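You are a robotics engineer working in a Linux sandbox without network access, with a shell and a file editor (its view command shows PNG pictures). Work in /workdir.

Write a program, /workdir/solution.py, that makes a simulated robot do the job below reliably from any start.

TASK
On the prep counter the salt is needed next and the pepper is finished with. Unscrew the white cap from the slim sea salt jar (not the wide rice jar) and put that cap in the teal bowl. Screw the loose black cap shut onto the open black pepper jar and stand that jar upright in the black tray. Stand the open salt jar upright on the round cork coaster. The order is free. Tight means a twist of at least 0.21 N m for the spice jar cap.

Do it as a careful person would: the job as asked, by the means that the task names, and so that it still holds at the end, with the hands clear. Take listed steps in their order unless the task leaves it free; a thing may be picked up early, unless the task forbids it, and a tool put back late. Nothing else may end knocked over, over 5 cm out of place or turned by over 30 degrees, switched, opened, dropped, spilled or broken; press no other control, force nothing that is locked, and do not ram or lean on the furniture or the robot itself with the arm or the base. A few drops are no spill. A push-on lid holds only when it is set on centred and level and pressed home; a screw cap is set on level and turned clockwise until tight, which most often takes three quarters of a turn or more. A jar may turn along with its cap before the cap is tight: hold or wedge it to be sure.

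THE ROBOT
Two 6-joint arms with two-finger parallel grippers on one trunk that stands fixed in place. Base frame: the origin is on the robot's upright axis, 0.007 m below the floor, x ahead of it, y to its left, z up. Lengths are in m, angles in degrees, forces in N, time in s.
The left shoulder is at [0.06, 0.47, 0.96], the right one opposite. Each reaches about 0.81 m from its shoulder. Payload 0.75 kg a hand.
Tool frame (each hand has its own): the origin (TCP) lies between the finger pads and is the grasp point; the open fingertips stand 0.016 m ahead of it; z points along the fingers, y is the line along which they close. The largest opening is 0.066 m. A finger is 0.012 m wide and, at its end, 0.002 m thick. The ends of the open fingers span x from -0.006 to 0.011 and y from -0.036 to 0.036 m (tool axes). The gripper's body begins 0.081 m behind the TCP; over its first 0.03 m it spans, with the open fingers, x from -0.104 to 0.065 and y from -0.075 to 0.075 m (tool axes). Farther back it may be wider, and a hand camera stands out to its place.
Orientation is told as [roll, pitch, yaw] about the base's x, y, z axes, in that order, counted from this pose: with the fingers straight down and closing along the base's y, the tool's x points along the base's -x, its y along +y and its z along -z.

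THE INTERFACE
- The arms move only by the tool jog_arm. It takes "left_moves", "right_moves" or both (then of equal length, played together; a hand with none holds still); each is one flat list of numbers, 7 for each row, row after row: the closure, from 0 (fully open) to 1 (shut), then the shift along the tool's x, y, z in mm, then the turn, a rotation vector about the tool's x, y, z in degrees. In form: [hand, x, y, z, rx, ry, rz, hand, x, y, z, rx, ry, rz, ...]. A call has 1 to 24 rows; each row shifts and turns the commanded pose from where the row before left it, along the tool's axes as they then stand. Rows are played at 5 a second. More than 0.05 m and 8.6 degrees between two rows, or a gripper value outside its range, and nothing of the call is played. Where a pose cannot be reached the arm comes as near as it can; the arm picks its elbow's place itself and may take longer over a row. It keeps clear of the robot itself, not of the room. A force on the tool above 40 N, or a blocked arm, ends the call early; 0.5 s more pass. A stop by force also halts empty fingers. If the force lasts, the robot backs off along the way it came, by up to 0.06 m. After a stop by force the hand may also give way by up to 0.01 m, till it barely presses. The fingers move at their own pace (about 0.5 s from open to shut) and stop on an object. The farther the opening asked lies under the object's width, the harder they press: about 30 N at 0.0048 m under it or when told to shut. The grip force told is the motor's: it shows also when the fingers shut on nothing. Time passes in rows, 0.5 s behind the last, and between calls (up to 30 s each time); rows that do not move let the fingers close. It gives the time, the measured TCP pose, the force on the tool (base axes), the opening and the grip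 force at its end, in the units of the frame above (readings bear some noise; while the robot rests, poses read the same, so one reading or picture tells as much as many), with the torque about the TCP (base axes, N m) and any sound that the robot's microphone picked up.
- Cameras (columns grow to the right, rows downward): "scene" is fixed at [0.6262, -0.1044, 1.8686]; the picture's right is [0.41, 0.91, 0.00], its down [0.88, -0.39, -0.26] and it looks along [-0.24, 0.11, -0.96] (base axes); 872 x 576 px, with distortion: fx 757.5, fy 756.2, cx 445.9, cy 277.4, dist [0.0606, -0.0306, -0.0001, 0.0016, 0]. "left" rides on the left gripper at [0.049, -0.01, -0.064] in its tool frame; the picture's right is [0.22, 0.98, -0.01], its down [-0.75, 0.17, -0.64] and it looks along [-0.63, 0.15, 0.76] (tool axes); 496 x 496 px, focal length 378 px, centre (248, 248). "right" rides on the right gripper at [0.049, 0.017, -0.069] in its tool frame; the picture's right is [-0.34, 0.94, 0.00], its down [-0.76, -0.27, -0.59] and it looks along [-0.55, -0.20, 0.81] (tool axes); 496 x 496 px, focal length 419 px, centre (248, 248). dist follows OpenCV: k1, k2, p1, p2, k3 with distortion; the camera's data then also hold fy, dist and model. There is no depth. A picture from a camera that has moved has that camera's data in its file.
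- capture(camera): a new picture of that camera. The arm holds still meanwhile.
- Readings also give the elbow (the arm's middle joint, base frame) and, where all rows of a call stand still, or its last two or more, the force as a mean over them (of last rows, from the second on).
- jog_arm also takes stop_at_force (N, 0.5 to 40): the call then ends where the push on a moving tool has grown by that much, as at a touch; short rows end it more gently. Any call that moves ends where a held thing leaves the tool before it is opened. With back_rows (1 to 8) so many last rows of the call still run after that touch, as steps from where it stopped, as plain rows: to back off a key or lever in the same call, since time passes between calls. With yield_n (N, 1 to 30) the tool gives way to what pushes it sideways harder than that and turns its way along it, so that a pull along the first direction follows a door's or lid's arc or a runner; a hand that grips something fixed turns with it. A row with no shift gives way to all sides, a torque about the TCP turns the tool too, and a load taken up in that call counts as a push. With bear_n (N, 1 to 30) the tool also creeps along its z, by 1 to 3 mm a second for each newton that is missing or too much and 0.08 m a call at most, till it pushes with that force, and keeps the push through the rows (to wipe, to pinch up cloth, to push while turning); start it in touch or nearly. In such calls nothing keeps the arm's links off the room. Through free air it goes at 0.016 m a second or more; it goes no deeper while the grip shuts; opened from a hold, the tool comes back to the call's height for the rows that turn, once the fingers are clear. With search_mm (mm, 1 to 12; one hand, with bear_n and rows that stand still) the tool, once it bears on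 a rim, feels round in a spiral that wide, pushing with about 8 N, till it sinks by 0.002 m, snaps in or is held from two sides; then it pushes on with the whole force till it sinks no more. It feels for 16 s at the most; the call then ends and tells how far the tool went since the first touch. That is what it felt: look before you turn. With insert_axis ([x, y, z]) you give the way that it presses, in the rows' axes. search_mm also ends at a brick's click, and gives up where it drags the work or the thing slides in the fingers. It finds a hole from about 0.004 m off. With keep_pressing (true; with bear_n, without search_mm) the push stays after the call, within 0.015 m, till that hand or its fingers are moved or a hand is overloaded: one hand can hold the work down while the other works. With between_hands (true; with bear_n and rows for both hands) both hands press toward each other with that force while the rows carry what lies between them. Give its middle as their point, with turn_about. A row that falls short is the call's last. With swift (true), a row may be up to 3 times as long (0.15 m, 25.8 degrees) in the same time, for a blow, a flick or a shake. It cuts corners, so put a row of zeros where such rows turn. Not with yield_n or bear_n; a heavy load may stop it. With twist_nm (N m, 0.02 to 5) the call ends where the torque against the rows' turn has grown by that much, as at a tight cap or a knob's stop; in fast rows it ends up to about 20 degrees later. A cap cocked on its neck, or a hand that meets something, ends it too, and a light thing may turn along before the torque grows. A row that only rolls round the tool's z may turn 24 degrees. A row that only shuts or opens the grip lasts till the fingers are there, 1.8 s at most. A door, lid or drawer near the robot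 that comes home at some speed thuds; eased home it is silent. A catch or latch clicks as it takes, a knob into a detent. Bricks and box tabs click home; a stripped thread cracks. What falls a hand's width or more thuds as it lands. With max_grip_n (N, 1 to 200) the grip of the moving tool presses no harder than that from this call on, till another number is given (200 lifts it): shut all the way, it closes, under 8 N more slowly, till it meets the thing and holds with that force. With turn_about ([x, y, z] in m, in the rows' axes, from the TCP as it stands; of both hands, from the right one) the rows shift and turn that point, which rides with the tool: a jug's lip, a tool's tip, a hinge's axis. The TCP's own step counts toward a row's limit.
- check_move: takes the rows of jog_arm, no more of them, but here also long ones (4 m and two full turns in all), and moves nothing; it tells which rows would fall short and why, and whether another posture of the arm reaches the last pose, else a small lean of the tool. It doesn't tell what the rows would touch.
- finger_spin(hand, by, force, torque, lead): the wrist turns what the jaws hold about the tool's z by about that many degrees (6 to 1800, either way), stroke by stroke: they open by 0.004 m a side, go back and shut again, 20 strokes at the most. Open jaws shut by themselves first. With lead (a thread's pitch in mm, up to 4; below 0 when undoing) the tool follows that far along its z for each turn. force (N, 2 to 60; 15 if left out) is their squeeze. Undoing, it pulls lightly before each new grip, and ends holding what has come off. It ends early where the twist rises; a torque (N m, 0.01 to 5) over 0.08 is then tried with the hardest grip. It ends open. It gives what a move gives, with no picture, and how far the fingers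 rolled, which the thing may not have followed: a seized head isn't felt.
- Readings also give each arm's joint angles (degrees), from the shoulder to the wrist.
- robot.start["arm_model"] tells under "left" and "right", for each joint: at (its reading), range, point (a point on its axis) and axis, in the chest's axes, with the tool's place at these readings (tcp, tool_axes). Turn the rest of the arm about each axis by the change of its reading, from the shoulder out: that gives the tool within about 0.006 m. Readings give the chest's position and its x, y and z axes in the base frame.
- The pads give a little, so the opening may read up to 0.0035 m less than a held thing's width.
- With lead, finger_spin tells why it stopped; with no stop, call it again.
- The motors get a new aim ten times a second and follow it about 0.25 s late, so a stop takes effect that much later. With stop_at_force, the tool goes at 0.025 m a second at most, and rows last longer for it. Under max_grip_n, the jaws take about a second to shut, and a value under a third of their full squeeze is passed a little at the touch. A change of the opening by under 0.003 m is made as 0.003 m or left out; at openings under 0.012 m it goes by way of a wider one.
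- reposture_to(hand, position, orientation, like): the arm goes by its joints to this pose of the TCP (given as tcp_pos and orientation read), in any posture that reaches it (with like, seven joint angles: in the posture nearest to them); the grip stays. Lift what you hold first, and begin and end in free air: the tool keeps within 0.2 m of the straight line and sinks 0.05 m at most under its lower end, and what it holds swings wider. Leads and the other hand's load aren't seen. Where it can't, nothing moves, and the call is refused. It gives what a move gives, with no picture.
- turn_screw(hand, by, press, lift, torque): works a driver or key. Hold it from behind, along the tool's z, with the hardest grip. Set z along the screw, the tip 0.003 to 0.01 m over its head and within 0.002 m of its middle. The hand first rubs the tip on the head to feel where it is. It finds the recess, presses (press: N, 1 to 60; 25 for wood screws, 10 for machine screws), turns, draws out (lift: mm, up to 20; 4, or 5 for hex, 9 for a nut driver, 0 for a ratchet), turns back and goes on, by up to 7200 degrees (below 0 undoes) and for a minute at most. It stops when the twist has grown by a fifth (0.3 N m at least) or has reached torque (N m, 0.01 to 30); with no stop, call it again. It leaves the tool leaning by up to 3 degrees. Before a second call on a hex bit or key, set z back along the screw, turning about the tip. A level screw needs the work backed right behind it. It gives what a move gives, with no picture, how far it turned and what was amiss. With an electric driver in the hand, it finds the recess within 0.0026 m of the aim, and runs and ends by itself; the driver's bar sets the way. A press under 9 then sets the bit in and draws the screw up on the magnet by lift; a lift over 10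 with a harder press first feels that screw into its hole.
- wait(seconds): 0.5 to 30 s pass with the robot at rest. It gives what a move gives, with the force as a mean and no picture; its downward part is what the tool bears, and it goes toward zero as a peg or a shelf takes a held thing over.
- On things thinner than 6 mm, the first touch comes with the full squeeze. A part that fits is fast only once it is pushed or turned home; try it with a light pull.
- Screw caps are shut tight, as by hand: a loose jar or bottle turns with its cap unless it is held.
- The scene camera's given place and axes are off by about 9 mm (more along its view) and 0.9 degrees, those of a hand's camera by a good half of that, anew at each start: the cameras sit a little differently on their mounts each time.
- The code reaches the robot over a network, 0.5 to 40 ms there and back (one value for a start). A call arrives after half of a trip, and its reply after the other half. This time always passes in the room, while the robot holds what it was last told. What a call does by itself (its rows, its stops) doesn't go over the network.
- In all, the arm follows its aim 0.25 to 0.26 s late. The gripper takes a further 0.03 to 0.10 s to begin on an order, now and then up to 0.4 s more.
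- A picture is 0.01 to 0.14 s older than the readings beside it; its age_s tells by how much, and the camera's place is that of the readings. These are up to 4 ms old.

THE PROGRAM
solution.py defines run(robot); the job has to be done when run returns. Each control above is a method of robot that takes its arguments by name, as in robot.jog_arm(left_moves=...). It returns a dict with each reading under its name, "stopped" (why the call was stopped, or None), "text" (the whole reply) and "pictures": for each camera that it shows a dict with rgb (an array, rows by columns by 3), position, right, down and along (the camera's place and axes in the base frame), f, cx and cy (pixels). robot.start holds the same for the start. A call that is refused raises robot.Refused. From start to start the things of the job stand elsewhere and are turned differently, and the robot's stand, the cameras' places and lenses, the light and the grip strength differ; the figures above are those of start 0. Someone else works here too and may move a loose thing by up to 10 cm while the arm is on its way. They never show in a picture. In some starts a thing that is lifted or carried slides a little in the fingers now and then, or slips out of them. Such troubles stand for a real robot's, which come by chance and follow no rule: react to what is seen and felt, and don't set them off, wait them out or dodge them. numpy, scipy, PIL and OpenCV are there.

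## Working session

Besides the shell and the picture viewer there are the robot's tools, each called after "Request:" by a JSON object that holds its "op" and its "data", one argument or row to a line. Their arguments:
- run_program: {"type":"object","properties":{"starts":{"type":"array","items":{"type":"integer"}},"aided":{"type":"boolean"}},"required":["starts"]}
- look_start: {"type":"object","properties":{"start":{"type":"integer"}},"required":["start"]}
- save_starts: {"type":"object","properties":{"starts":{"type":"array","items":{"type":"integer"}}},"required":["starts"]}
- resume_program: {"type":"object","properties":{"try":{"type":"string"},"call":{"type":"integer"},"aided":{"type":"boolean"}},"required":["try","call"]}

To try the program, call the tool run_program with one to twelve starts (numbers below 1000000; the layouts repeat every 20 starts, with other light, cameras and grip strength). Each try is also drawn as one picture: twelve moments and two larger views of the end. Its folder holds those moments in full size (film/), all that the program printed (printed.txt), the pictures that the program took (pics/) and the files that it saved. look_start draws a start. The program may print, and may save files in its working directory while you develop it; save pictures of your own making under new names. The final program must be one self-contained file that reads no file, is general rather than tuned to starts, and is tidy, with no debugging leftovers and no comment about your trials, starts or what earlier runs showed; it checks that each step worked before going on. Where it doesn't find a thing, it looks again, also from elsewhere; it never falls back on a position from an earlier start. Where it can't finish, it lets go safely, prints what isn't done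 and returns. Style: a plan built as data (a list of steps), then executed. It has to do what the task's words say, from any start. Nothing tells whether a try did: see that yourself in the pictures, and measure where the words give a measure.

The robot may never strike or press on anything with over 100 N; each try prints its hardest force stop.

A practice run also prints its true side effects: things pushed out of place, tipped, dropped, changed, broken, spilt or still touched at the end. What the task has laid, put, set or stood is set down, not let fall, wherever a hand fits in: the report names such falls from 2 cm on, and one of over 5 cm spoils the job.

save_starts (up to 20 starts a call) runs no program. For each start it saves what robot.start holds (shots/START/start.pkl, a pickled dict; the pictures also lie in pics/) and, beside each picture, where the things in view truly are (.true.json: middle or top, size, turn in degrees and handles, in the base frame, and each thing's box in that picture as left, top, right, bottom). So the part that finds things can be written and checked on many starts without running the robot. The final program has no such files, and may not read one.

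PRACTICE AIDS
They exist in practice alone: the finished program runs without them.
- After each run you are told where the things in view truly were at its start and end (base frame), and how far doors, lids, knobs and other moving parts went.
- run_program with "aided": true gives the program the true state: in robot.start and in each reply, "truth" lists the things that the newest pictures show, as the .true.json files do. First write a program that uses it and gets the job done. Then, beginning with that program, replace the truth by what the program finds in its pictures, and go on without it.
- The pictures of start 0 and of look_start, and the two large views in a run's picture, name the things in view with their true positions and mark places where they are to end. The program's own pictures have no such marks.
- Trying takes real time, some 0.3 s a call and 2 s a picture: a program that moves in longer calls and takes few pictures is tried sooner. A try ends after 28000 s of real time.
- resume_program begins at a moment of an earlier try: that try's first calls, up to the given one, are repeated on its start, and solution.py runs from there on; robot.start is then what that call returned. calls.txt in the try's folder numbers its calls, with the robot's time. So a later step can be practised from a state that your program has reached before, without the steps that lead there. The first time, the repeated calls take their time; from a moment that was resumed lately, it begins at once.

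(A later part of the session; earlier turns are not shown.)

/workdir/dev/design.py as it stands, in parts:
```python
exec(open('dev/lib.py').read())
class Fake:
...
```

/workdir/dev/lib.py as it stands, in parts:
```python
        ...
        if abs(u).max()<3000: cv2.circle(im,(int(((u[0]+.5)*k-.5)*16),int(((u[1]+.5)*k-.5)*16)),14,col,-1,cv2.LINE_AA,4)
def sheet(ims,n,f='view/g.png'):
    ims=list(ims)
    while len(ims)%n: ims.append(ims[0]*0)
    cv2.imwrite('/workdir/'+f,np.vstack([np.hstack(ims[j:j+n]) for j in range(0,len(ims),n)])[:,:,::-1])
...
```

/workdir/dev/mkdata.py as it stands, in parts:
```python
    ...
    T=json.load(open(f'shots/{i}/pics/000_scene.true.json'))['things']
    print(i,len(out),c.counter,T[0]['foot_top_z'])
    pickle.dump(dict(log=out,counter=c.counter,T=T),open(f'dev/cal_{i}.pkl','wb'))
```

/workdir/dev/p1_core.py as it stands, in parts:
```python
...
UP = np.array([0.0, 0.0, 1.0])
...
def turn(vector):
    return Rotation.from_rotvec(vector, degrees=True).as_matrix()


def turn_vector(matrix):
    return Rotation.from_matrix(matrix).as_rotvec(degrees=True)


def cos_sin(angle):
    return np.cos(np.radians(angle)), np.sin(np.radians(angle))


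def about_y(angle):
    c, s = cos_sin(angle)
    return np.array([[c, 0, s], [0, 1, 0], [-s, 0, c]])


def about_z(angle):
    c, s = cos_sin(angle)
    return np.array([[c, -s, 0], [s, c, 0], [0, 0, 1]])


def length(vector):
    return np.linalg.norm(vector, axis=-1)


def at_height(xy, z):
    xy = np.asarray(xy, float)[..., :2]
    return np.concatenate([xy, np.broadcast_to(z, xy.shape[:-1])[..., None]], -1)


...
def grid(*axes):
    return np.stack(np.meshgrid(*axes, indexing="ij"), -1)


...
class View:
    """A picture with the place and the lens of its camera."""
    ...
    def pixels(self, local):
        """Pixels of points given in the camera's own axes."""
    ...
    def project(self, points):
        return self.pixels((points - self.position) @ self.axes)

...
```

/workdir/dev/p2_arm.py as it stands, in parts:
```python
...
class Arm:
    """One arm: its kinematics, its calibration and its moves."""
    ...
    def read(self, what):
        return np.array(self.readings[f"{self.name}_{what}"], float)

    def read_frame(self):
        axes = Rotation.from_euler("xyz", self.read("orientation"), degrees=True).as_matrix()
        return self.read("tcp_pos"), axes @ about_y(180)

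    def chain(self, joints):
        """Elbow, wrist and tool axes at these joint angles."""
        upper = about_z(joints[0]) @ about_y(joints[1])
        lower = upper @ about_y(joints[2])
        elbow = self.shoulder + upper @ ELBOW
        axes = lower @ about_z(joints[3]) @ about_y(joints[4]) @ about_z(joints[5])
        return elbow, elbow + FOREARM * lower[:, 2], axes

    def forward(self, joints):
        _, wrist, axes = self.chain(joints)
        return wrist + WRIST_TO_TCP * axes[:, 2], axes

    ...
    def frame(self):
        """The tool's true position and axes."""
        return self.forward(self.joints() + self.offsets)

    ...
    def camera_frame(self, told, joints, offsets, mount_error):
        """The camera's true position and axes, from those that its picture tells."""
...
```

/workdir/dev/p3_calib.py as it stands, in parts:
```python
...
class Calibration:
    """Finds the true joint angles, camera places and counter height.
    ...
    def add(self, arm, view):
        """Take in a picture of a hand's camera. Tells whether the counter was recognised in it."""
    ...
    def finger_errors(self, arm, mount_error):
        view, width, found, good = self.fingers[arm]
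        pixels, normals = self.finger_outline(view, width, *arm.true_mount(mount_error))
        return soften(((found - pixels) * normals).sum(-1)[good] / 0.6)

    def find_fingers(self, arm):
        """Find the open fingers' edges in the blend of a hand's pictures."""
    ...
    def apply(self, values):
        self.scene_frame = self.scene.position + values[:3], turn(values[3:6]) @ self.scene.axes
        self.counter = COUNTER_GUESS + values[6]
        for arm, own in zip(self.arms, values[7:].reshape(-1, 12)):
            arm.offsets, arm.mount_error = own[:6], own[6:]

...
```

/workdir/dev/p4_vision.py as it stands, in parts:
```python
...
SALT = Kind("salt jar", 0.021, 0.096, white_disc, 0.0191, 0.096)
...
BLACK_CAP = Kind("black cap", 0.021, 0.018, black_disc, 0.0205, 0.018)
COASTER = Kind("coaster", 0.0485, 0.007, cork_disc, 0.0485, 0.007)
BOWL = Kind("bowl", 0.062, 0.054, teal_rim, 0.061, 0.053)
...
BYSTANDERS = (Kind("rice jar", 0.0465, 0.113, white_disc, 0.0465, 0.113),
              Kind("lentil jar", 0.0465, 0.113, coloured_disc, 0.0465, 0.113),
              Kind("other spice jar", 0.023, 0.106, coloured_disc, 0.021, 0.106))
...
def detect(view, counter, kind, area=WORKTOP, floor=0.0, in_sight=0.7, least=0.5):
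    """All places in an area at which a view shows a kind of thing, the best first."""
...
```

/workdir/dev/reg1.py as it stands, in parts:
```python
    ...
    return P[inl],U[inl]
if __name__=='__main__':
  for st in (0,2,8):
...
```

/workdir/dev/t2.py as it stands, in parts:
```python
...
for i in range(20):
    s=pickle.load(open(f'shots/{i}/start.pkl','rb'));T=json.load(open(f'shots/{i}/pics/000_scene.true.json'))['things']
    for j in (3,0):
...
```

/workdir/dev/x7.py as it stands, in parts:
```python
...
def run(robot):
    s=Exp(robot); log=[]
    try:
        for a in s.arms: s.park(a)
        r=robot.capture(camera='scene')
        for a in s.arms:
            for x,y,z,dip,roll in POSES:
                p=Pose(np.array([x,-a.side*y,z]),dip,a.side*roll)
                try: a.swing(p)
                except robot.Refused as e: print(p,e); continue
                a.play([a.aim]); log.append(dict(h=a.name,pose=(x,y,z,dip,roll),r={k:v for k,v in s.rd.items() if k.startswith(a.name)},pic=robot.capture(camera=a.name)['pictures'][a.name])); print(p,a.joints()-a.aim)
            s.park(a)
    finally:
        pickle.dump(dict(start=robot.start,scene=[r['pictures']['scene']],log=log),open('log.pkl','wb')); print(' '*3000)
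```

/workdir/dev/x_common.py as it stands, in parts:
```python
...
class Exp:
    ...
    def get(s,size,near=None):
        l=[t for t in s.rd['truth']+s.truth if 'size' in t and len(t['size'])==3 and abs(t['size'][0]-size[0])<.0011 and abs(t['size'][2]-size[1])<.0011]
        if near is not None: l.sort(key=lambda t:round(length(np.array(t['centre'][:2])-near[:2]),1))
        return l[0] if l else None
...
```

```bash
cd /workdir && cat > dev/cal2.py <<'E'
exec(open('dev/lib.py').read())
import os,copy
class Fake:
    def __init__(s,start): s.start=start
def load(run,i):
    D=pickle.load(open(f'runs/{run}_start{i}/log.pkl','rb'))
    rb=Fake(D['start']); rd=dict(rb.start); arms=[Arm(rb,n,rd) for n in('right','left')]
    sc=D['scene'][0]; sc=sc['pictures']['scene'] if 'pictures' in sc else sc
    c=Calibration(View(sc),arms); c.poses=[]; bad=[]
    for k,e in enumerate(D['log']):
        a=arms[e['h']=='left']; rd.update(e['r'])
        if e.get('pic') is None: continue
        if c.add(a,View(e['pic'])): c.poses.append(e.get('pose'))
        else: bad.append((k//21,k%21))
    c.T=json.load(open(f'shots/{i}/pics/000_scene.true.json'))['things']; c.z=c.T[0]['foot_top_z'][0]; c.bad=bad
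    c.guess=np.concatenate([np.zeros(7)]+[np.r_[np.zeros(6),c.find_fingers(a)] for a in arms])
    return c
def grav(a,j):
    e,w,R=a.chain(j); t=w+.09*R[:,2]-.02*R[:,0]; d=at_height(cos_sin(j[0]),0); s=a.shoulder
    m=lambda p,o:(p-o)@d
    return np.array([0,(.8*m((e+s)/2,s)+.7*m((e+w)/2,s)+.8*m(t,s))/.7,(.7*m((e+w)/2,e)+.8*m(t,e))/.35,np.cross(t-w,-UP)@(w-e)/.3/.09,m(t,w)/.09,-R[2,1]])
def fit(c,opts,idx=None,show=True):
    S=[c.sightings[k] for k in (idx if idx is not None else range(len(c.sightings)))]
    ex={'f':[.01],'k':[.03],'c':[4,4],'sag':[1,1,1,.5],'len':[.003]*4,'gain':[.01]*6,'base':[.003]*3+[.3]*2,'sign':[.5]*3}
    sp=np.array(c.SCENE_SPREAD+c.ARM_SPREAD*2+sum([ex[o] for o in opts],[])*2)
    def err(x,S):
        v=x*sp; c.apply(v[:31]); E=v[31:].reshape(2,-1); out=[]
        for a,view,told,j,rays,px in S:
            e=E[c.arms.index(a)]; P={}; k=0
            for o in opts: P[o]=e[k:k+len(ex[o])]; k+=len(ex[o])
            off=a.offsets.copy()
            if 'sag' in P: off[[1,2,4,5]]+=P['sag']*grav(a,j)[[1,2,4,5]]
            if 'sign' in P: off[[3,4,5]]+=P['sign']*np.tanh(10*grav(a,j)[[3,4,5]])
            if 'gain' in P: off+=P['gain']*(j-[0,0,90,0,0,0])
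            p,R=a.camera_frame(told,j,off,a.mount_error)
            if 'len' in P:
                el,w,ax=a.chain(j); p=p+P['len'][0]*(el-a.shoulder)/.3+P['len'][1]*(w-el)/.3+P['len'][2]*ax[:,2]
            if 'base' in P: Q=turn(np.r_[P['base'][3:],0]); p=a.shoulder+Q@(p-a.shoulder)+P['base'][:3]; R=Q@R
            o,r=c.scene_frame[0],rays@c.scene_frame[1].T; pts=o+r*(c.counter-o[2])/r[:,2:]
            u=view.pixels((pts-p)@R)-248
            if 'k' in P: u=u*(1+P['k'][0]*(u**2).sum(1,keepdims=True)/400**2)
            if 'f' in P: u=u*(1+P['f'][0])
            if 'c' in P: u=u+P['c']
            out.append((u+248-px).ravel()/np.sqrt(len(px)))
        return out
    x0=np.r_[c.guess,np.zeros(len(sp)-31)]/sp
    r=least_squares(lambda x:np.concatenate([x]+[2*e for e in err(x,S)]+[c.finger_errors(a,a.mount_error) for a in c.arms]),x0,method='lm',ftol=1e-4)
    m=np.array([length(e) for e in err(r.x,c.sightings)])
    if show: print('  ',opts,'dz %.1f'%((c.counter-c.z)*1000),'rms %.2f max %.2f'%(np.sqrt((m**2).mean()),m.max()),(r.x*sp)[31:].round(3).tolist(),c.arms[0].offsets[1:3],c.arms[1].offsets[1:3])
    return m
if __name__=='__main__':
  for i in map(int,sys.argv[1:]):
    c=load('009',i); print(i,c.bad)
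    print(fit(c,[]).round(1))
    for o in(['f'],['k'],['sag'],['len'],['gain'],['base'],['sign']): fit(c,o)
E
export OMP_NUM_THREADS=1; (python3 dev/cal2.py 11 > /tmp/a.txt 2>&1 &  python3 dev/cal2.py 6 > /tmp/b.txt 2>&1; wait); cat /tmp/a.txt /tmp/b.txt
```

```text
11 [(1, 8)]
   [] dz 5.9 rms 1.46 max 5.41 [] [-0.3  -0.88] [-0.41 -0.66]
[0.9 0.9 0.3 1.3 1.  0.6 0.8 0.6 1.1 0.9 1.4 1.8 1.1 1.1 0.6 1.  0.6 0.5 0.6 0.5 1.  0.6 0.5 1.  1.2 1.8 2.1 1.4 1.3 1.6 1.8 5.4 1.3 2.2 1.3 2.2 1.  0.5 1.1 1.1 1.5]
   ['f'] dz 5.9 rms 1.45 max 5.30 [0.0, -0.002] [-0.31 -0.88] [-0.4  -0.64]
   ['k'] dz 5.9 rms 1.44 max 5.18 [0.001, -0.009] [-0.31 -0.88] [-0.4  -0.64]
   ['sag'] dz 6.6 rms 1.35 max 4.86 [0.097, -0.136, 0.021, -0.007, 0.388, 0.071, 0.067, 0.279] [-0.53 -0.62] [-1.26 -0.07]
   ['len'] dz 3.4 rms 1.33 max 5.15 [-0.002, -0.001, -0.001, 0.0, -0.001, -0.002, -0.001, 0.0] [-0.31 -0.55] [-0.4  -0.26]
   ['gain'] dz 5.3 rms 1.29 max 4.86 [0.001, -0.006, -0.006, 0.0, -0.002, -0.0, 0.001, 0.001, -0.003, -0.005, -0.002, -0.001] [-0.52 -0.43] [-1.01  0.23]
   ['base'] dz 0.0 rms 1.23 max 5.22 [-0.003, -0.003, -0.001, 0.002, 0.428, 0.002, 0.002, 0.001, -0.393, 0.09] [-0.3  -0.67] [ 0.14 -0.25]
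   ['sign'] dz 5.7 rms 1.36 max 4.56 [0.03, 0.009, 0.061, 0.126, 0.021, 0.362] [-0.3  -0.85] [-0.39 -0.63]
6 [(0, 11), (1, 4), (1, 8)]
   [] dz -1.6 rms 0.48 max 0.75 [] [0.04 0.18] [0.14 0.02]
[0.4 0.3 0.6 0.8 0.6 0.7 0.4 0.6 0.3 0.3 0.3 0.5 0.3 0.7 0.6 0.5 0.4 0.6 0.3 0.4 0.4 0.7 0.3 0.6 0.4 0.4 0.3 0.4 0.4 0.5 0.7 0.4 0.6 0.4 0.3 0.4 0.4 0.6 0.3]
   ['f'] dz -1.6 rms 0.47 max 0.77 [0.001, -0.001] [0.04 0.19] [0.16 0.02]
   ['k'] dz -1.6 rms 0.47 max 0.76 [0.002, -0.003] [0.04 0.19] [0.16 0.02]
   ['sag'] dz -1.5 rms 0.45 max 0.69 [-0.01, 0.097, -0.052, -0.039, -0.017, -0.099, 0.097, -0.002] [0.07 0.05] [0.15 0.06]
   ['len'] dz -1.2 rms 0.44 max 0.65 [-0.0, 0.001, -0.0, 0.0, 0.0, 0.0, -0.0, 0.0] [-0.    0.13] [ 0.15 -0.02]
   ['gain'] dz -1.5 rms 0.45 max 0.70 [0.001, -0.001, -0.001, -0.001, -0.0, 0.0, 0.001, 0.001, 0.001, 0.0, -0.001, 0.0] [-0.01  0.21] [ 0.13 -0.05]
   ['base'] dz -1.4 rms 0.42 max 0.68 [-0.0, 0.0, 0.001, -0.089, 0.17, 0.0, 0.0, -0.001, 0.045, -0.172] [-0.06  0.2 ] [0.11 0.03]
   ['sign'] dz -1.5 rms 0.46 max 0.68 [0.008, -0.007, -0.024, -0.002, 0.024, -0.019] [0.04 0.17] [ 0.14 -0.01]
```

```bash
cd /workdir && python3 - <<'E'
import pickle,numpy as np
for i in (0,2,6,8,11,16,17,18,4,9):
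    s=pickle.load(open(f'shots/{i}/start.pkl','rb'))
    print(i,[{k:(np.round(v,3).tolist() if k!='model' else v) for k,v in s['pictures'][c].items() if k not in('rgb','right','down','along','age_s','position')} for c in('scene','left')],s['chest position'],s['chest axes'][2],np.round(s['arm_model']['left']['point'][1],4),np.round(s['arm_model']['right']['point'][1],4))
E
export OMP_NUM_THREADS=1; python3 dev/cal2.py 16 | head -3
```

```text
0 [{'f': 757.5, 'cx': 445.9, 'cy': 277.4, 'fy': 756.2, 'dist': [0.061, -0.031, -0.0, 0.002, 0.0], 'model': 'radial'}, {'f': 377.6, 'cx': 248.0, 'cy': 248.0}] [-0.0, -0.0001, 0.9597] [0.0, 0.0, 1.0] [0.06 0.47 0.  ] [ 0.06 -0.47  0.  ]
2 [{'f': 763.4, 'cx': 431.3, 'cy': 284.6, 'fy': 763.1, 'dist': [0.087, -0.034, -0.0, -0.0, 0.0], 'model': 'radial'}, {'f': 354.7, 'cx': 248.0, 'cy': 248.0}] [-0.0002, 0.0002, 0.9599] [0.0, 0.0, 1.0] [0.06 0.47 0.  ] [ 0.06 -0.47  0.  ]
6 [{'f': 611.1, 'cx': 423.7, 'cy': 298.4, 'fy': 613.0, 'dist': [0.067, -0.002, 0.0, 0.001, 0.0], 'model': 'radial'}, {'f': 350.6, 'cx': 248.0, 'cy': 248.0}] [0.0, 0.0001, 0.9602] [0.0, 0.0, 1.0] [0.06 0.47 0.  ] [ 0.06 -0.47  0.  ]
8 [{'f': 709.8, 'cx': 427.8, 'cy': 286.3, 'fy': 709.9, 'dist': [0.056, -0.001, 0.0, 0.0, 0.0], 'model': 'radial'}, {'f': 387.9, 'cx': 248.0, 'cy': 248.0}] [0.0, -0.0001, 0.9601] [0.0, 0.0, 1.0] [0.06 0.47 0.  ] [ 0.06 -0.47  0.  ]
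11 [{'f': 771.0, 'cx': 447.7, 'cy': 290.6, 'fy': 770.0, 'dist': [0.064, -0.002, 0.002, -0.0, 0.0], 'model': 'radial'}, {'f': 354.6, 'cx': 248.0, 'cy': 248.0}] [-0.0001, -0.0001, 0.9601] [0.0, 0.0, 1.0] [0.06 0.47 0.  ] [ 0.06 -0.47  0.  ]
16 [{'f': 685.7, 'cx': 451.1, 'cy': 292.0, 'fy': 686.0, 'dist': [0.1, -0.023, -0.0, -0.001, 0.0], 'model': 'radial'}, {'f': 406.5, 'cx': 248.0, 'cy': 248.0}] [-0.0, -0.0, 0.96] [0.0, 0.0, 1.0] [0.06 0.47 0.  ] [ 0.06 -0.47  0.  ]
17 [{'f': 532.1, 'cx': 433.0, 'cy': 288.1, 'fy': 530.6, 'dist': [0.041, -0.013, 0.0, -0.0, 0.0], 'model': 'radial'}, {'f': 420.8, 'cx': 248.0, 'cy': 248.0}] [-0.0001, 0.0001, 0.9599] [0.0, 0.0, 1.0] [0.06 0.47 0.  ] [ 0.06 -0.47  0.  ]
18 [{'f': 590.7, 'cx': 430.1, 'cy': 292.7, 'fy': 590.4, 'dist': [0.1, -0.016, -0.0, -0.001, 0.0], 'model': 'radial'}, {'f': 361.4, 'cx': 248.0, 'cy': 248.0}] [0.0, -0.0001, 0.9601] [0.0, 0.0, 1.0] [0.06 0.47 0.  ] [ 0.06 -0.47  0.  ]
4 [{'f': 778.7, 'cx': 424.2, 'cy': 289.3, 'fy': 780.1, 'dist': [0.053, -0.002, 0.001, -0.001, 0.0], 'model': 'radial'}, {'f': 377.0, 'cx': 248.0, 'cy': 248.0}] [0.0002, -0.0001, 0.9601] [0.0, 0.0, 1.0] [0.06 0.47 0.  ] [ 0.06 -0.47  0.  ]
9 [{'f': 713.0, 'cx': 440.9, 'cy': 280.5, 'fy': 713.6, 'dist': [0.078, -0.029, 0.0, 0.0, 0.0], 'model': 'radial'}, {'f': 379.3, 'cx': 248.0, 'cy': 248.0}] [0.0001, 0.0, 0.9601] [0.0, 0.0, 1.0] [0.06 0.47 0.  ] [ 0.06 -0.47  0.  ]
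16 []
   [] dz 0.0 rms 0.57 max 1.01 [] [ 0.16 -0.38] [-0.59  0.61]
[0.4 0.5 0.4 0.4 0.4 0.2 0.3 0.3 0.2 0.3 0.3 0.2 0.4 0.2 0.4 0.4 0.5 0.4 0.9 0.5 0.4 0.7 0.6 0.7 1.  1.  0.4 0.6 0.7 1.  0.6 0.4 0.6 0.4 0.4 0.5 0.7 0.9 0.8 0.8 0.5 0.9]
```

```bash
cd /workdir && cat > dev/t2.py <<'E'
import sys; sys.path.insert(0,'dev')
from cal2 import *
for i in (11,6):
    D=pickle.load(open(f'runs/009_start{i}/log.pkl','rb')); rb=Fake(D['start']); rd=dict(rb.start); arms=[Arm(rb,n,rd) for n in('right','left')]
    for a in arms:
        o=[]
        for e in D['log']:
            if e['h']!=a.name: continue
            rd.update(e['r']); j=a.read("joint angles")[[0,1,3,4,5,6]]*a.signs; p,R=a.forward(j); q,Q=a.read_frame(); v=View(e['pic'])
            o.append(np.r_[R.T@(q-p)*1000,turn_vector(R.T@Q),Q.T@(v.position-q)*1000-a.mount[0]*1000,turn_vector(Q.T@v.axes@a.mount[1].T)])
        print(i,a.name,np.mean(o,0),np.std(o,0))
c=load('009',11); fit(c,[])
print(c.scene_frame[0]-c.scene.position,turn_vector(c.scene_frame[1]@c.scene.axes.T),[(a.offsets,a.mount_error*1000) for a in c.arms])
for (a,view,told,j,rays,px),pose in zip(c.sightings,c.poses):
    p,R=a.camera_frame(told,j,a.offsets,a.mount_error); o,r=c.scene_frame[0],rays@c.scene_frame[1].T; pts=o+r*(c.counter-o[2])/r[:,2:]
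    r=least_squares(lambda x:(view.pixels((pts-p-x[:3]/1000)@turn(x[3:])@R)-px).ravel(),np.zeros(6)); B=about_z(j[0])
    print(a.name[0],pose,len(px),(r.x[:3]@B).round(1),(r.x[3:]@B).round(2),r.fun.std().round(2))
E
python3 dev/t2.py
```

```text
11 right [-0.18 -0.04  0.3   0.02 -0.06  0.05 -0.11  0.16  0.03 -0.02 -0.06  0.09] [0.24 0.3  0.34 0.06 0.05 0.05 0.15 0.15 0.13 0.09 0.1  0.06]
11 left [-0.05  0.04  0.36 -0.01 -0.03 -0.04 -0.06  0.05 -0.    0.06 -0.09 -0.01] [0.3  0.33 0.23 0.06 0.05 0.06 0.16 0.13 0.12 0.07 0.07 0.04]
6 right [-0.17 -0.13  0.32  0.02 -0.04  0.05  0.1   0.1  -0.15 -0.06 -0.04  0.05] [0.3  0.25 0.29 0.03 0.04 0.04 0.16 0.15 0.14 0.06 0.06 0.03]
6 left [-0.06 -0.03  0.42  0.01 -0.03 -0.04  0.1   0.25 -0.03 -0.01 -0.07 -0.02] [0.28 0.25 0.26 0.05 0.06 0.05 0.14 0.13 0.16 0.06 0.06 0.04]
   [] dz 5.9 rms 1.46 max 5.41 [] [-0.3  -0.88] [-0.41 -0.66]
[0.01 0.02 0.01] [ 0.36 -0.37  0.8 ] [(array([ 1.65, -0.3 , -0.88, -0.  , -1.47, -0.85]), array([  -0.59,    4.07,    0.9 ,  -73.51, -380.09, -264.33])), (array([ 2.12, -0.41, -0.66, -2.44,  4.93, -3.04]), array([  2.16,   1.38,  -3.96,  88.87, 120.38,  59.06]))]
r (0.36, 0.38, 1.08, 105, 0) 363 [ 2.  -0.8  0.6] [0.12 0.32 0.06] 0.15
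r (0.45, 0.4, 1.08, 100, -50) 366 [ 1.5 -0.1 -0.1] [-0.    0.29  0.07] 0.11
r (0.45, 0.4, 1.08, 90, -160) 143 [ 0.9 -0.4 -0.2] [0.11 0.17 0.06] 0.15
r (0.3, 0.45, 1.12, 30, -160) 530 [1.6 0.2 1.8] [-0.1   0.15 -0.03] 0.1
r (0.3, 0.45, 1.12, 30, -110) 667 [1.8 0.1 2.1] [-0.13  0.25 -0.03] 0.1
r (0.46, 0.1, 1.12, 30, -110) 520 [-0.5 -1.6  0.1] [0.22 0.09 0.01] 0.08
r (0.42, -0.13, 1.15, 15, -110) 199 [-1.9 -1.8  0.7] [0.34 0.03 0.01] 0.07
r (0.36, -0.13, 1.18, 30, -160) 364 [-1.9 -2.7  0.1] [ 0.37 -0.12  0.01] 0.06
r (0.36, -0.02, 1.11, 30, -55) 321 [-1.7 -1.9  1.9] [0.36 0.06 0.02] 0.04
r (0.36, -0.02, 1.08, 70, 0) 376 [-1.3 -1.7  1.3] [0.42 0.07 0.01] 0.09
r (0.42, -0.06, 1.08, 55, 0) 278 [-1.9 -2.   0.2] [0.38 0.06 0.04] 0.07
r (0.4, -0.14, 1.09, 40, 20) 268 [-1.3 -1.   2.1] [ 0.27 -0.04  0.21] 0.07
r (0.42, -0.13, 1.15, 15, 110) 285 [-2.2 -2.   1.1] [ 0.35 -0.    0.11] 0.08
r (0.36, -0.13, 1.18, 30, 110) 466 [-1.8 -3.   1.1] [ 0.38 -0.04  0.07] 0.09
r (0.36, 0.1, 1.12, 30, 110) 322 [-0.6 -2.2  1.6] [0.35 0.01 0.13] 0.13
r (0.5, 0.1, 1.12, 45, 160) 250 [-0.3 -2.2 -0.7] [0.36 0.06 0.08] 0.21
r (0.42, 0.25, 1.12, 30, 110) 350 [ 0.1 -1.5  0.6] [0.2  0.15 0.11] 0.12
r (0.42, 0.25, 1.08, 90, 160) 150 [ 0.9 -1.5 -0.3] [0.33 0.18 0.04] 0.16
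r (0.36, 0.08, 1.08, 90, -100) 60 [ 0.3 -2.2  0.1] [0.52 0.15 0.01] 0.23
r (0.38, 0.1, 1.08, 90, -20) 582 [ 0.3 -1.8  0.7] [0.33 0.15 0.01] 0.11
r (0.3, 0.2, 1.08, 90, 60) 417 [ 0.5 -1.9  2.3] [0.44 0.13 0.06] 0.16
l (0.36, 0.38, 1.08, 105, 0) 303 [ 0.6  1.4 -0.1] [-0.33  0.06  0.01] 0.1
l (0.45, 0.4, 1.08, 100, -50) 354 [ 0.1  1.6 -1.1] [-0.29  0.03 -0.05] 0.13
l (0.45, 0.4, 1.08, 90, -160) 115 [-0.1  1.6 -1.5] [-0.37  0.15 -0.01] 0.16
l (0.3, 0.45, 1.12, 30, -160) 380 [0.6 0.5 1.1] [-0.14  0.04  0.04] 0.07
l (0.3, 0.45, 1.12, 30, -110) 598 [0.2 0.3 0.6] [-0.16 -0.1   0.13] 0.09
l (0.46, 0.1, 1.12, 30, -110) 577 [-1.5  1.9 -0.3] [-0.31 -0.19 -0.26] 0.09
l (0.42, -0.13, 1.15, 15, -110) 343 [-1.8  3.  -0.3] [-0.23 -0.24 -0.39] 0.07
l (0.36, -0.13, 1.18, 30, -160) 437 [-0.3  3.5  0.4] [-0.18 -0.05 -0.24] 0.1
l (0.36, -0.02, 1.08, 70, 0) 437 [-0.4  3.   0.2] [-0.22 -0.09 -0.13] 0.13
l (0.42, -0.06, 1.08, 55, 0) 286 [-1.3  2.8 -0.5] [-0.08 -0.11 -0.15] 0.13
l (0.4, -0.14, 1.09, 40, 20) 321 [-3.6 -2.6 -0.2] [ 0.06 -0.06 -0.47] 0.12
l (0.42, -0.13, 1.15, 15, 110) 323 [-2.1  3.  -0.1] [-0.22 -0.07 -0.26] 0.13
l (0.36, -0.13, 1.18, 30, 110) 502 [-0.8  3.8  0.1] [-0.12 -0.02 -0.12] 0.11
l (0.36, 0.1, 1.12, 30, 110) 331 [-1.7  1.8  1.1] [-0.41 -0.18 -0.28] 0.14
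l (0.5, 0.1, 1.12, 45, 160) 247 [-1.2  2.5 -0.7] [-0.17 -0.03 -0.14] 0.16
l (0.42, 0.25, 1.12, 30, 110) 362 [-1.2  1.4  0.5] [-0.31 -0.04 -0.14] 0.13
l (0.42, 0.25, 1.08, 90, 160) 60 [ 1.   3.3 -0.4] [-0.67  0.28  0.04] 0.22
l (0.36, 0.08, 1.08, 90, -100) 63 [ 1.   3.2 -0.3] [-0.6   0.08 -0.16] 0.16
l (0.38, 0.1, 1.08, 90, -20) 337 [ 0.3  2.9 -0.6] [-0.4  -0.08 -0.12] 0.15
l (0.3, 0.2, 1.08, 90, 60) 312 [0.3 2.2 0.9] [-0.48 -0.02  0.  ] 0.07
```

```bash
cd /workdir && sed -n 29,36p runs/009_start11/printed.txt | cut -c1-150; cat > dev/t2.py <<'E'
import sys; sys.path.insert(0,'dev')
from cal2 import *
c=load('009',11); print(c.sightings[31][3]); del c.sightings[31]
def rep(): print('      ',(c.scene_frame[0]-c.scene.position)*1000,turn_vector(c.scene_frame[1]@c.scene.axes.T),[(a.offsets,a.mount_error[:3]*1000,a.mount_error[3:]) for a in c.arms],[round(np.mean(c.finger_errors(a,a.mount_error)**2),2) for a in c.arms])
print(fit(c,[]).round(1)); rep()
c.SCENE_SPREAD=[.03,.03,.04,2,2,2,.015]
print(fit(c,[]).round(1)); rep()
c.ARM_SPREAD=[5,2,2,9,9,9]+[.01]*3+[1]*3
print(fit(c,[]).round(1)); rep()
print(fit(c,['base']).round(1)); rep()
E
python3 dev/t2.py
```

```text
Pose(position=array([ 0.36, -0.13,  1.18]), dip=30, roll=160) [ 0.12  0.4   0.77 -0.   -0.11  0.  ]
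Pose(position=array([ 0.36, -0.02,  1.11]), dip=30, roll=55) [-0.04  2.3   0.16  0.11  0.13  0.3 ]
Pose(position=array([ 0.36, -0.02,  1.08]), dip=70, roll=0) [0.04 0.6  0.31 0.11 0.16 0.2 ]
Pose(position=array([ 0.42, -0.06,  1.08]), dip=55, roll=0) [-0.12  0.81 -0.02  0.19  0.49  0.1 ]
Pose(position=array([ 0.4 , -0.14,  1.09]), dip=40, roll=-20) [ 0.1   1.04 -0.37  0.21  0.6   0.2 ]
Pose(position=array([ 0.42, -0.13,  1.15]), dip=15, roll=-110) [-0.13  2.87  0.07  0.4   0.19 -0.5 ]
Pose(position=array([ 0.36, -0.13,  1.18]), dip=30, roll=-110) [ 0.12  0.51  0.58 -0.1  -0.    0.1 ]
Pose(position=array([0.36, 0.1 , 1.12]), dip=30, roll=-110) [-0.11  1.89 -0.06 -0.19  0.33  0.2 ]
[-60.75  49.45  21.02   0.21  60.8  -19.8 ]
   [] dz 6.2 rms 1.11 max 2.12 [] [-0.32 -0.92] [-0.43 -0.66]
[0.8 0.8 0.4 1.3 1.  0.5 0.7 0.5 0.9 0.7 1.3 1.8 1.  0.9 0.6 0.9 0.7 0.5 0.6 0.5 1.  0.8 0.6 0.9 1.3 1.7 2.1 1.8 1.  0.9 1.2 0.9 1.4 1.7 1.9 1.  0.9 0.6 0.7 1.7]
       [ 5.82 19.32 15.02] [ 0.33 -0.56  0.76] [(array([ 1.62, -0.32, -0.92, -0.02, -1.46, -0.83]), array([-0.59,  4.05,  0.88]), array([-0.08, -0.37, -0.27])), (array([ 2.17, -0.43, -0.66, -2.4 ,  4.87, -2.91]), array([ 2.17,  1.13, -3.85]), array([-0.01,  0.08, -0.02]))] [np.float64(0.12), np.float64(0.12)]
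   [] dz 6.2 rms 1.11 max 2.13 [] [-0.3  -0.95] [-0.44 -0.64]
[0.8 0.8 0.5 1.3 1.  0.5 0.7 0.5 0.9 0.7 1.3 1.8 1.  0.9 0.6 0.8 0.7 0.5 0.6 0.5 1.  0.9 0.6 0.9 1.4 1.7 2.1 1.8 1.  0.9 1.3 0.9 1.4 1.7 1.9 1.  0.9 0.6 0.7 1.7]
       [ 6.38 21.02 15.13] [ 0.27 -0.54  0.79] [(array([ 1.63, -0.3 , -0.95, -0.03, -1.45, -0.84]), array([-0.59,  4.05,  0.88]), array([-0.08, -0.37, -0.27])), (array([ 2.18, -0.44, -0.64, -2.4 ,  4.87, -2.92]), array([ 2.16,  1.13, -3.84]), array([-0.01,  0.08, -0.02]))] [np.float64(0.12), np.float64(0.12)]
   [] dz 6.4 rms 1.11 max 2.13 [] [-0.3  -0.99] [-0.45 -0.67]
[0.8 0.8 0.5 1.3 1.  0.5 0.7 0.5 0.8 0.7 1.2 1.8 1.1 0.9 0.6 0.8 0.8 0.5 0.6 0.5 1.  0.9 0.6 0.9 1.4 1.7 2.1 1.8 1.  0.9 1.2 0.9 1.4 1.7 1.9 1.  0.8 0.6 0.7 1.7]
       [ 6.64 21.22 15.27] [ 0.27 -0.52  0.8 ] [(array([ 1.64, -0.3 , -0.99, -0.03, -1.42, -0.83]), array([-0.59,  4.05,  0.88]), array([-0.08, -0.38, -0.27])), (array([ 2.18, -0.45, -0.67, -2.41,  4.9 , -2.92]), array([ 2.16,  1.14, -3.85]), array([-0.01,  0.08, -0.02]))] [np.float64(0.12), np.float64(0.12)]
   ['base'] dz 0.8 rms 0.81 max 1.89 [-0.0, -0.003, 0.0, -0.016, 0.439, 0.0, 0.002, -0.0, -0.401, 0.16] [-0.29 -0.67] [ 0.06 -0.48]
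[0.4 0.3 0.5 0.4 0.6 0.4 0.1 0.3 0.5 0.5 1.1 1.8 0.3 0.6 0.4 0.4 0.5 0.4 0.6 0.4 0.4 0.7 0.7 0.7 0.6 0.7 1.3 1.1 0.8 0.6 0.9 0.5 1.1 1.9 1.5 0.8 0.5 0.6 0.5 1.4]
       [11.09 20.18 16.81] [ 0.27 -0.44  0.76] [(array([ 1.64, -0.29, -0.67, -0.08, -1.97, -0.83]), array([-0.63,  3.97,  0.82]), array([-0.12, -0.32, -0.3 ])), (array([ 2.06,  0.06, -0.48, -2.29,  4.43, -2.9 ]), array([ 2.1 ,  1.18, -3.9 ]), array([ 0.01,  0.15, -0.01]))] [np.float64(0.11), np.float64(0.12)]
```

```bash
cd /workdir && python3 - <<'E'
import pickle,numpy as np
m=pickle.load(open('shots/11/start.pkl','rb'))['arm_model']['right']; print(m['at'],np.round(m['point'],4).tolist(),np.round(m['axis'],3).tolist())
s=open('dev/cal2.py').read()
s=s.replace("'sign':[.5]*3}","'sign':[.5]*3,'twist':[1],'skew':[.5]*2,'tilt':[.5]*2,'slens':[.01,.01,.02,.01,.01]}")
s=s.replace("            o,r=c.scene_frame[0],rays@c.scene_frame[1].T; pts","""            if 'twist' in P: Q=turn((about_z(j[0])@about_y(j[1]))[:,2]*P['twist'][0]); p=a.shoulder+Q@(p-a.shoulder); R=Q@R
            if 'skew' in P:
                Q=turn(about_z(j[0])[:,0]*P['skew'][0]); p=a.shoulder+Q@(p-a.shoulder); R=Q@R
                el=a.chain(j)[0]; Q=turn((about_z(j[0])@about_y(j[1]))[:,0]*P['skew'][1]); p=el+Q@(p-el); R=Q@R
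            G={}; k=0
            for o in opts: G[o]=E[0][k:k+len(ex[o])]; k+=len(ex[o])
            if 'tilt' in G: Q=turn(np.r_[G['tilt'],0]); p=Q@(p-.9*UP)+.9*UP; R=Q@R
            if 'slens' in G:
                g=G['slens']; xy=rays[:,:2]/rays[:,2:]; xy=xy*(1+g[:2])*(1+g[2]*(xy**2).sum(1,keepdims=True))+g[3:]; rays=at_height(xy,1.)
            o,r=c.scene_frame[0],rays@c.scene_frame[1].T; pts""")
open('dev/cal2.py','w').write(s)
E
cat > dev/t2.py <<'E'
import sys; sys.path.insert(0,'dev')
from cal2 import *
c=load('009',int(sys.argv[1]))
for o in(['twist'],['tilt'],['slens'],['twist','skew'],['twist','sag']): m=fit(c,o)
E
export OMP_NUM_THREADS=1; (python3 dev/t2.py 11 > /tmp/a.txt 2>&1 &  python3 dev/t2.py 16 > /tmp/b.txt 2>&1; wait); cat /tmp/a.txt /tmp/b.txt
```

```text
[59.74, 12.09, 0.0, 59.55, -0.04, 109.03, 59.73] [[0.06, -0.47, -0.048], [0.06, -0.47, 0.0], [0.06, -0.47, 0.0], [0.121, -0.3654, 0.2809], [0.2166, -0.2015, 0.3439], [0.2645, -0.1195, 0.3754], [0.2639, -0.1206, 0.2707]] [[0.0, 0.0, 1.0], [-0.864, 0.504, 0.0], [0.0, 0.0, 0.0], [-0.864, 0.504, 0.0], [0.478, 0.82, 0.315], [-0.864, 0.504, -0.001], [-0.005, -0.01, -1.0]]
   ['twist'] dz 5.8 rms 1.42 max 4.90 [0.035, 0.239] [-0.3  -0.88] [-0.42 -0.62]
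   ['tilt'] dz 4.4 rms 1.43 max 5.48 [-0.007, 0.265, 0.0, 0.0] [-0.31 -0.98] [-0.42 -0.77]
   ['slens'] dz 5.9 rms 1.44 max 5.37 [0.001, 0.003, -0.004, -0.0, -0.001, 0.0, 0.0, 0.0, 0.0, 0.0] [-0.26 -0.95] [-0.41 -0.68]
   ['twist', 'skew'] dz 5.0 rms 1.21 max 4.52 [-0.008, 0.309, -0.107, 0.326, -0.953, 0.134] [-0.34 -0.74] [-0.42 -0.61]
   ['twist', 'sag'] dz 6.5 rms 1.33 max 4.47 [0.054, 0.102, -0.142, 0.019, 0.006, 0.184, 0.361, 0.102, 0.075, 0.253] [-0.54 -0.6 ] [-1.21 -0.14]
   ['twist'] dz -0.0 rms 0.55 max 1.02 [-0.012, -0.108] [ 0.16 -0.38] [-0.57  0.59]
   ['tilt'] dz -1.4 rms 0.48 max 0.84 [-0.069, 0.244, 0.0, 0.0] [ 0.08 -0.34] [-0.55  0.43]
   ['slens'] dz 0.0 rms 0.55 max 1.00 [-0.001, 0.001, -0.004, -0.002, 0.002, 0.0, 0.0, 0.0, 0.0, 0.0] [ 0.16 -0.39] [-0.59  0.6 ]
   ['twist', 'skew'] dz -0.1 rms 0.54 max 1.03 [-0.006, -0.025, 0.023, -0.101, -0.154, 0.006] [ 0.16 -0.36] [-0.56  0.59]
   ['twist', 'sag'] dz -0.1 rms 0.48 max 1.09 [-0.028, 0.046, -0.089, 0.115, -0.022, -0.069, -0.197, 0.214, 0.026, 0.022] [ 0.05 -0.26] [-0.2   0.01]
```

```bash
cd /workdir && cat > dev/t2.py <<'E'
import sys; sys.path.insert(0,'dev')
from cal2 import *
c=load('009',int(sys.argv[1])); c.SCENE_SPREAD=c.SCENE_SPREAD[:6]+[1e-5]
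import cal2; 
fit(c,['base','sag','gain','skew','sign','len'])
def pnp(sg,frame):
    a,view,told,j,rays,px=sg; o,r=frame[0],rays@frame[1].T; pts=o+r*(c.z-o[2])/r[:,2:]
    spin,shift=cv2.solvePnPRefineLM(pts,px,view.lens,view.distortion,cv2.Rodrigues(view.axes.T)[0],(-view.axes.T@view.position).reshape(3,1)); R=cv2.Rodrigues(spin)[0].T; p=-R@shift.ravel()
    return p,R,(view.pixels((pts-p)@R)-px).ravel()
v=copy.copy(c.scene); v.position,v.axes=c.scene_frame; M=[]
for k in(SALT,BLACK_CAP,COASTER,BOWL,BYSTANDERS[0],BYSTANDERS[2]):
    for p in detect(v,c.counter,k):
        t=min(c.T,key=lambda t:length(t['centre'][:2]-p.position[:2]))
        if length(t['centre'][:2]-p.position[:2])<.012: M.append((at_height(t['centre'],c.z+k.mark_height),v.project(p.position+k.mark_height*UP)))
fr=lambda x:(v.position+x[:3]/1000,turn(x[3:]/20)@v.axes)
r=least_squares(lambda x:np.concatenate([pnp(s,fr(x))[2]/.5 for s in c.sightings]+[(v.pixels((P-fr(x)[0])@fr(x)[1])-u)/.3 for P,u in M]),np.zeros(6)+.5,diff_step=1e-1); print(r.x,len(M),r.fun[-2*len(M):].std())
for sg in c.sightings:
    a,view,told,j,rays,px=sg; p,R,_=pnp(sg,fr(r.x))
    def e(o): q,Q=a.camera_frame(told,j,o,a.mount_error); return np.r_[(q-p)*1000,turn_vector(Q@R.T)*5,(o-a.offsets)*.3]
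    if len(px)>150: print(a.name[0],j.round(0),least_squares(e,a.offsets).x.round(1),((p-told[0])@about_z(j[0])*1000).round(0))
E
python3 dev/t2.py 11
```

```text
   ['base', 'sag', 'gain', 'skew', 'sign', 'len'] dz 2.0 rms 0.96 max 4.03 [-0.003, -0.001, 0.001, 0.043, 0.389, 0.346, -0.166, 0.034, -0.098, 0.001, -0.006, 0.0, 0.0, 0.002, 0.0, 0.022, -0.046, 0.009, 0.023, 0.071, -0.001, -0.001, -0.001, -0.0, 0.002, 0.0, 0.001, -0.222, 0.182, -0.277, 0.138, 0.423, -0.14, 0.007, 0.018, 0.008, -0.002, 0.008, 0.001, -0.463, -0.12, 0.209, 0.006, 0.523, -0.002, 0.0, -0.001, 0.0] [-0.34 -0.56] [-0.46 -0.14]
[  2.59  -7.11   6.5   -5.43  -0.39 -24.08] 4 1.267484361357142
r [ 17.   1.  87.  -0. 108.  -0.] [ 0.1 -1.9  1.7  0.1 -2.1 -1. ] [-5.  4. -1.]
r [ 10.  15.  68.  -0. 108. -50.] [-0.1 -2.2  2.5 -0.  -2.8 -1.1] [-7.  2. -0.]
r [   5.  -59.  139.    0.   41. -160.] [-1.6 -2.5 -0.3  2.2  0.4 -3.4] [-10.  -6.   8.]
r [   5.  -59.  139.   -1.   41. -109.] [-1.7 -2.5 -0.2  2.3  0.3 -3.5] [-10.  -3.   6.]
r [  43.    3.   95.   -0.   23. -110.] [ 0.7 -1.7  1.4 -0.9 -2.3  0.4] [-6.  5.  5.]
r [  59.   32.   56.    0.   18. -110.] [ 0.9 -1.8  2.  -1.9 -2.9  1.5] [-5.  8.  7.]
r [  63.   34.   36.   -0.   50. -160.] [ 1.  -2.5  3.4 -0.7 -3.6  0.3] [-6.  6.  9.]
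r [ 59.  11.  88.   0.  23. -56.] [ 1.1 -1.5  1.2 -1.4 -2.3  1.2] [-3. 11.  6.]
r [59. 36. 36. -0. 89. -0.] [ 1.  -2.9  4.2  0.1 -3.9  0. ] [-2. 13.  4.]
r [56. 42. 30. -0. 74. -0.] [ 0.9 -3.7  6.1 -0.1 -4.9 -0. ] [-3. 12.  5.]
r [61. 50. 21. -0. 61. 20.] [ 1.  -3.7  5.9 -0.5 -4.8  0. ] [-1. 14. 10.]
r [ 59.  34.  55.  -0.  19. 110.] [ 1.  -1.8  2.  -2.1 -2.9  1.7] [-5.  8. 14.]
r [ 63.  35.  37.   0.  50. 110.] [ 1.  -2.3  3.  -0.7 -3.3  0.3] [-4.  8. 14.]
r [ 51.  -8. 109.   1.  22. 110.] [ 1.2 -1.6  0.8 -1.7 -1.8  1.5] [-4.  6. 13.]
r [ 40.  15.  71.  -0.  50. 160.] [ 0.6 -1.9  2.   0.  -2.7 -0.4] [-5.  2.  9.]
r [ 31. -19. 118.   0.  22. 110.] [ 0.7 -2.   1.  -0.8 -1.4  0.2] [-6.  2. 12.]
r [ 49.  32.  41.  -0. 108. -20.] [ 0.8 -2.7  3.8  0.3 -3.6 -0.1] [-4. 10.  1.]
r [48.  2. 86.  0. 94. 60.] [ 1.  -1.7  1.1  0.4 -2.  -0.1] [-0.  8.  4.]
l [-16.   1.  87.  -0. 107.   0.] [ 2.1  2.2 -3.1 -2.2  5.1 -1.5] [ 3.  7. 13.]
l [-10.  15.  68.   0. 108.  50.] [ 1.8  2.7 -4.4 -2.3  5.7 -1.8] [ 2.  9. 10.]
l [ -5. -58. 139.   0.  41. 160.] [ 4.3  2.6 -1.  -6.8  2.4  2.1] [ 6.  8. -5.]
l [ -4. -59. 139.  -1.  41. 111.] [ 4.2  2.5 -0.8 -6.5  2.3  1.7] [ 2.  7. -7.]
l [-43.   3.  95.   1.  24. 109.] [ 2.7  1.2 -1.9 -6.5  4.5  1.6] [-2. 19. -6.]
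l [-59.  32.  56.   0.  19. 110.] [ 2.4  1.1 -2.4 -7.2  5.   1.8] [-3. 23. -7.]
l [-63.  34.  37.  -0.  50. 160.] [ 2.5  1.8 -3.9 -4.6  5.9 -0.9] [-2. 22. -2.]
l [-58.  36.  36.   0.  89.   0.] [ 2.4  1.8 -4.  -3.1  6.1 -1.4] [-10.  14.   8.]
l [-56.  42.  30.   0.  74.   0.] [ 2.3  2.1 -4.5 -3.4  6.2 -1.5] [-10.  14.   4.]
l [-61.  49.  21.   0.  61. -20.] [ 1.7  1.  -2.5 -3.6  5.4 -1.6] [-12.   9.   2.]
l [ -59.   34.   55.    0.   18. -110.] [ 2.4  1.2 -2.8 -7.2  5.5  1.8] [ 0. 20. -0.]
l [ -63.   34.   37.   -0.   50. -110.] [ 2.5  1.7 -3.8 -4.6  6.  -0.9] [-3. 18.  2.]
l [ -51.   -8.  109.   -0.   21. -110.] [ 3.2  0.8 -1.4 -8.3  4.6  3.5] [-0. 16.  1.]
l [ -40.   15.   71.   -0.   50. -160.] [ 2.5  1.6 -2.8 -4.2  5.  -0.7] [ 2. 17. -1.]
l [ -32.  -19.  118.    0.   22. -110.] [ 3.1  1.6 -1.8 -7.7  4.3  2.9] [ 3. 13. -0.]
l [-49.  32.  42.   0. 108.  20.] [ 2.4  2.2 -4.4 -2.6  6.2 -1.3] [-6. 15. 11.]
l [-49.   2.  86.   0.  94. -60.] [ 2.9  1.1 -2.  -2.8  4.9 -0.9] [-3. 10. 12.]
```

```bash
cd /workdir && cat > dev/t2.py <<'E'
import sys; sys.path.insert(0,'dev')
from cal2 import *
import matplotlib; matplotlib.use('Agg'); import matplotlib.pyplot as plt
fig,ax=plt.subplots(6,2,figsize=(14,11))
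for n,i in enumerate((11,16,6)):
    c=load('009',i); fit(c,[]); sp=np.array(c.SCENE_SPREAD+c.ARM_SPREAD*2)
    x=np.r_[c.scene_frame[0]-c.scene.position,turn_vector(c.scene_frame[1]@c.scene.axes.T),c.counter-.9,np.concatenate([np.r_[a.offsets,a.mount_error] for a in c.arms])]
    def pnp(sg):
        a,view,told,j,rays,px=sg; o,r=c.scene_frame[0],rays@c.scene_frame[1].T; pts=o+r*(c.counter-o[2])/r[:,2:]
        spin,shift=cv2.solvePnPRefineLM(pts,px,view.lens,view.distortion,cv2.Rodrigues(view.axes.T)[0],(-view.axes.T@view.position).reshape(3,1),(3,50,1e-12)); R=cv2.Rodrigues(spin)[0].T
        p=-R@shift.ravel(); q,Q=a.camera_frame(told,j,a.offsets,a.mount_error); B=about_z(j[0])
        return np.r_[(p-q)@B*1000,turn_vector(R@Q.T)@B*5]
    def e(y):
        c.apply(y*sp); return np.concatenate([y,[(c.counter-c.z)/.0003]]+[pnp(s) for s in c.sightings if len(s[5])>130]+[c.finger_errors(a,a.mount_error) for a in c.arms])
    r=least_squares(e,x/sp,diff_step=1e-2,max_nfev=6); c.apply(r.x*sp); print([a.offsets for a in c.arms])
    for k,a in enumerate(c.arms):
        S=[s for s in c.sightings if s[0] is a and len(s[5])>130]; E=np.array([pnp(s) for s in S])
        for m in(0,1):
            A=ax[2*n+k,m]; A.plot(E[:,3*m:3*m+3],'.-'); A.set_ylim(-5,5); A.grid(); A.set_xticks(range(len(S))); A.set_xticklabels(['%d\n%d'%((s[3][0],s[3][1]) if m==0 else (s[3][4],s[3][5])) for s in S],size=7); A.set_ylabel(f'{i} {a.name}')
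plt.tight_layout(); plt.savefig('view/g.png',dpi=100)
E
python3 dev/t2.py
```

```text
Traceback (most recent call last):
  File "/workdir/dev/t2.py", line 3, in <module>
    import matplotlib; matplotlib.use('Agg'); import matplotlib.pyplot as plt
    ^^^^^^^^^^^^^^^^^
ModuleNotFoundError: No module named 'matplotlib'
```

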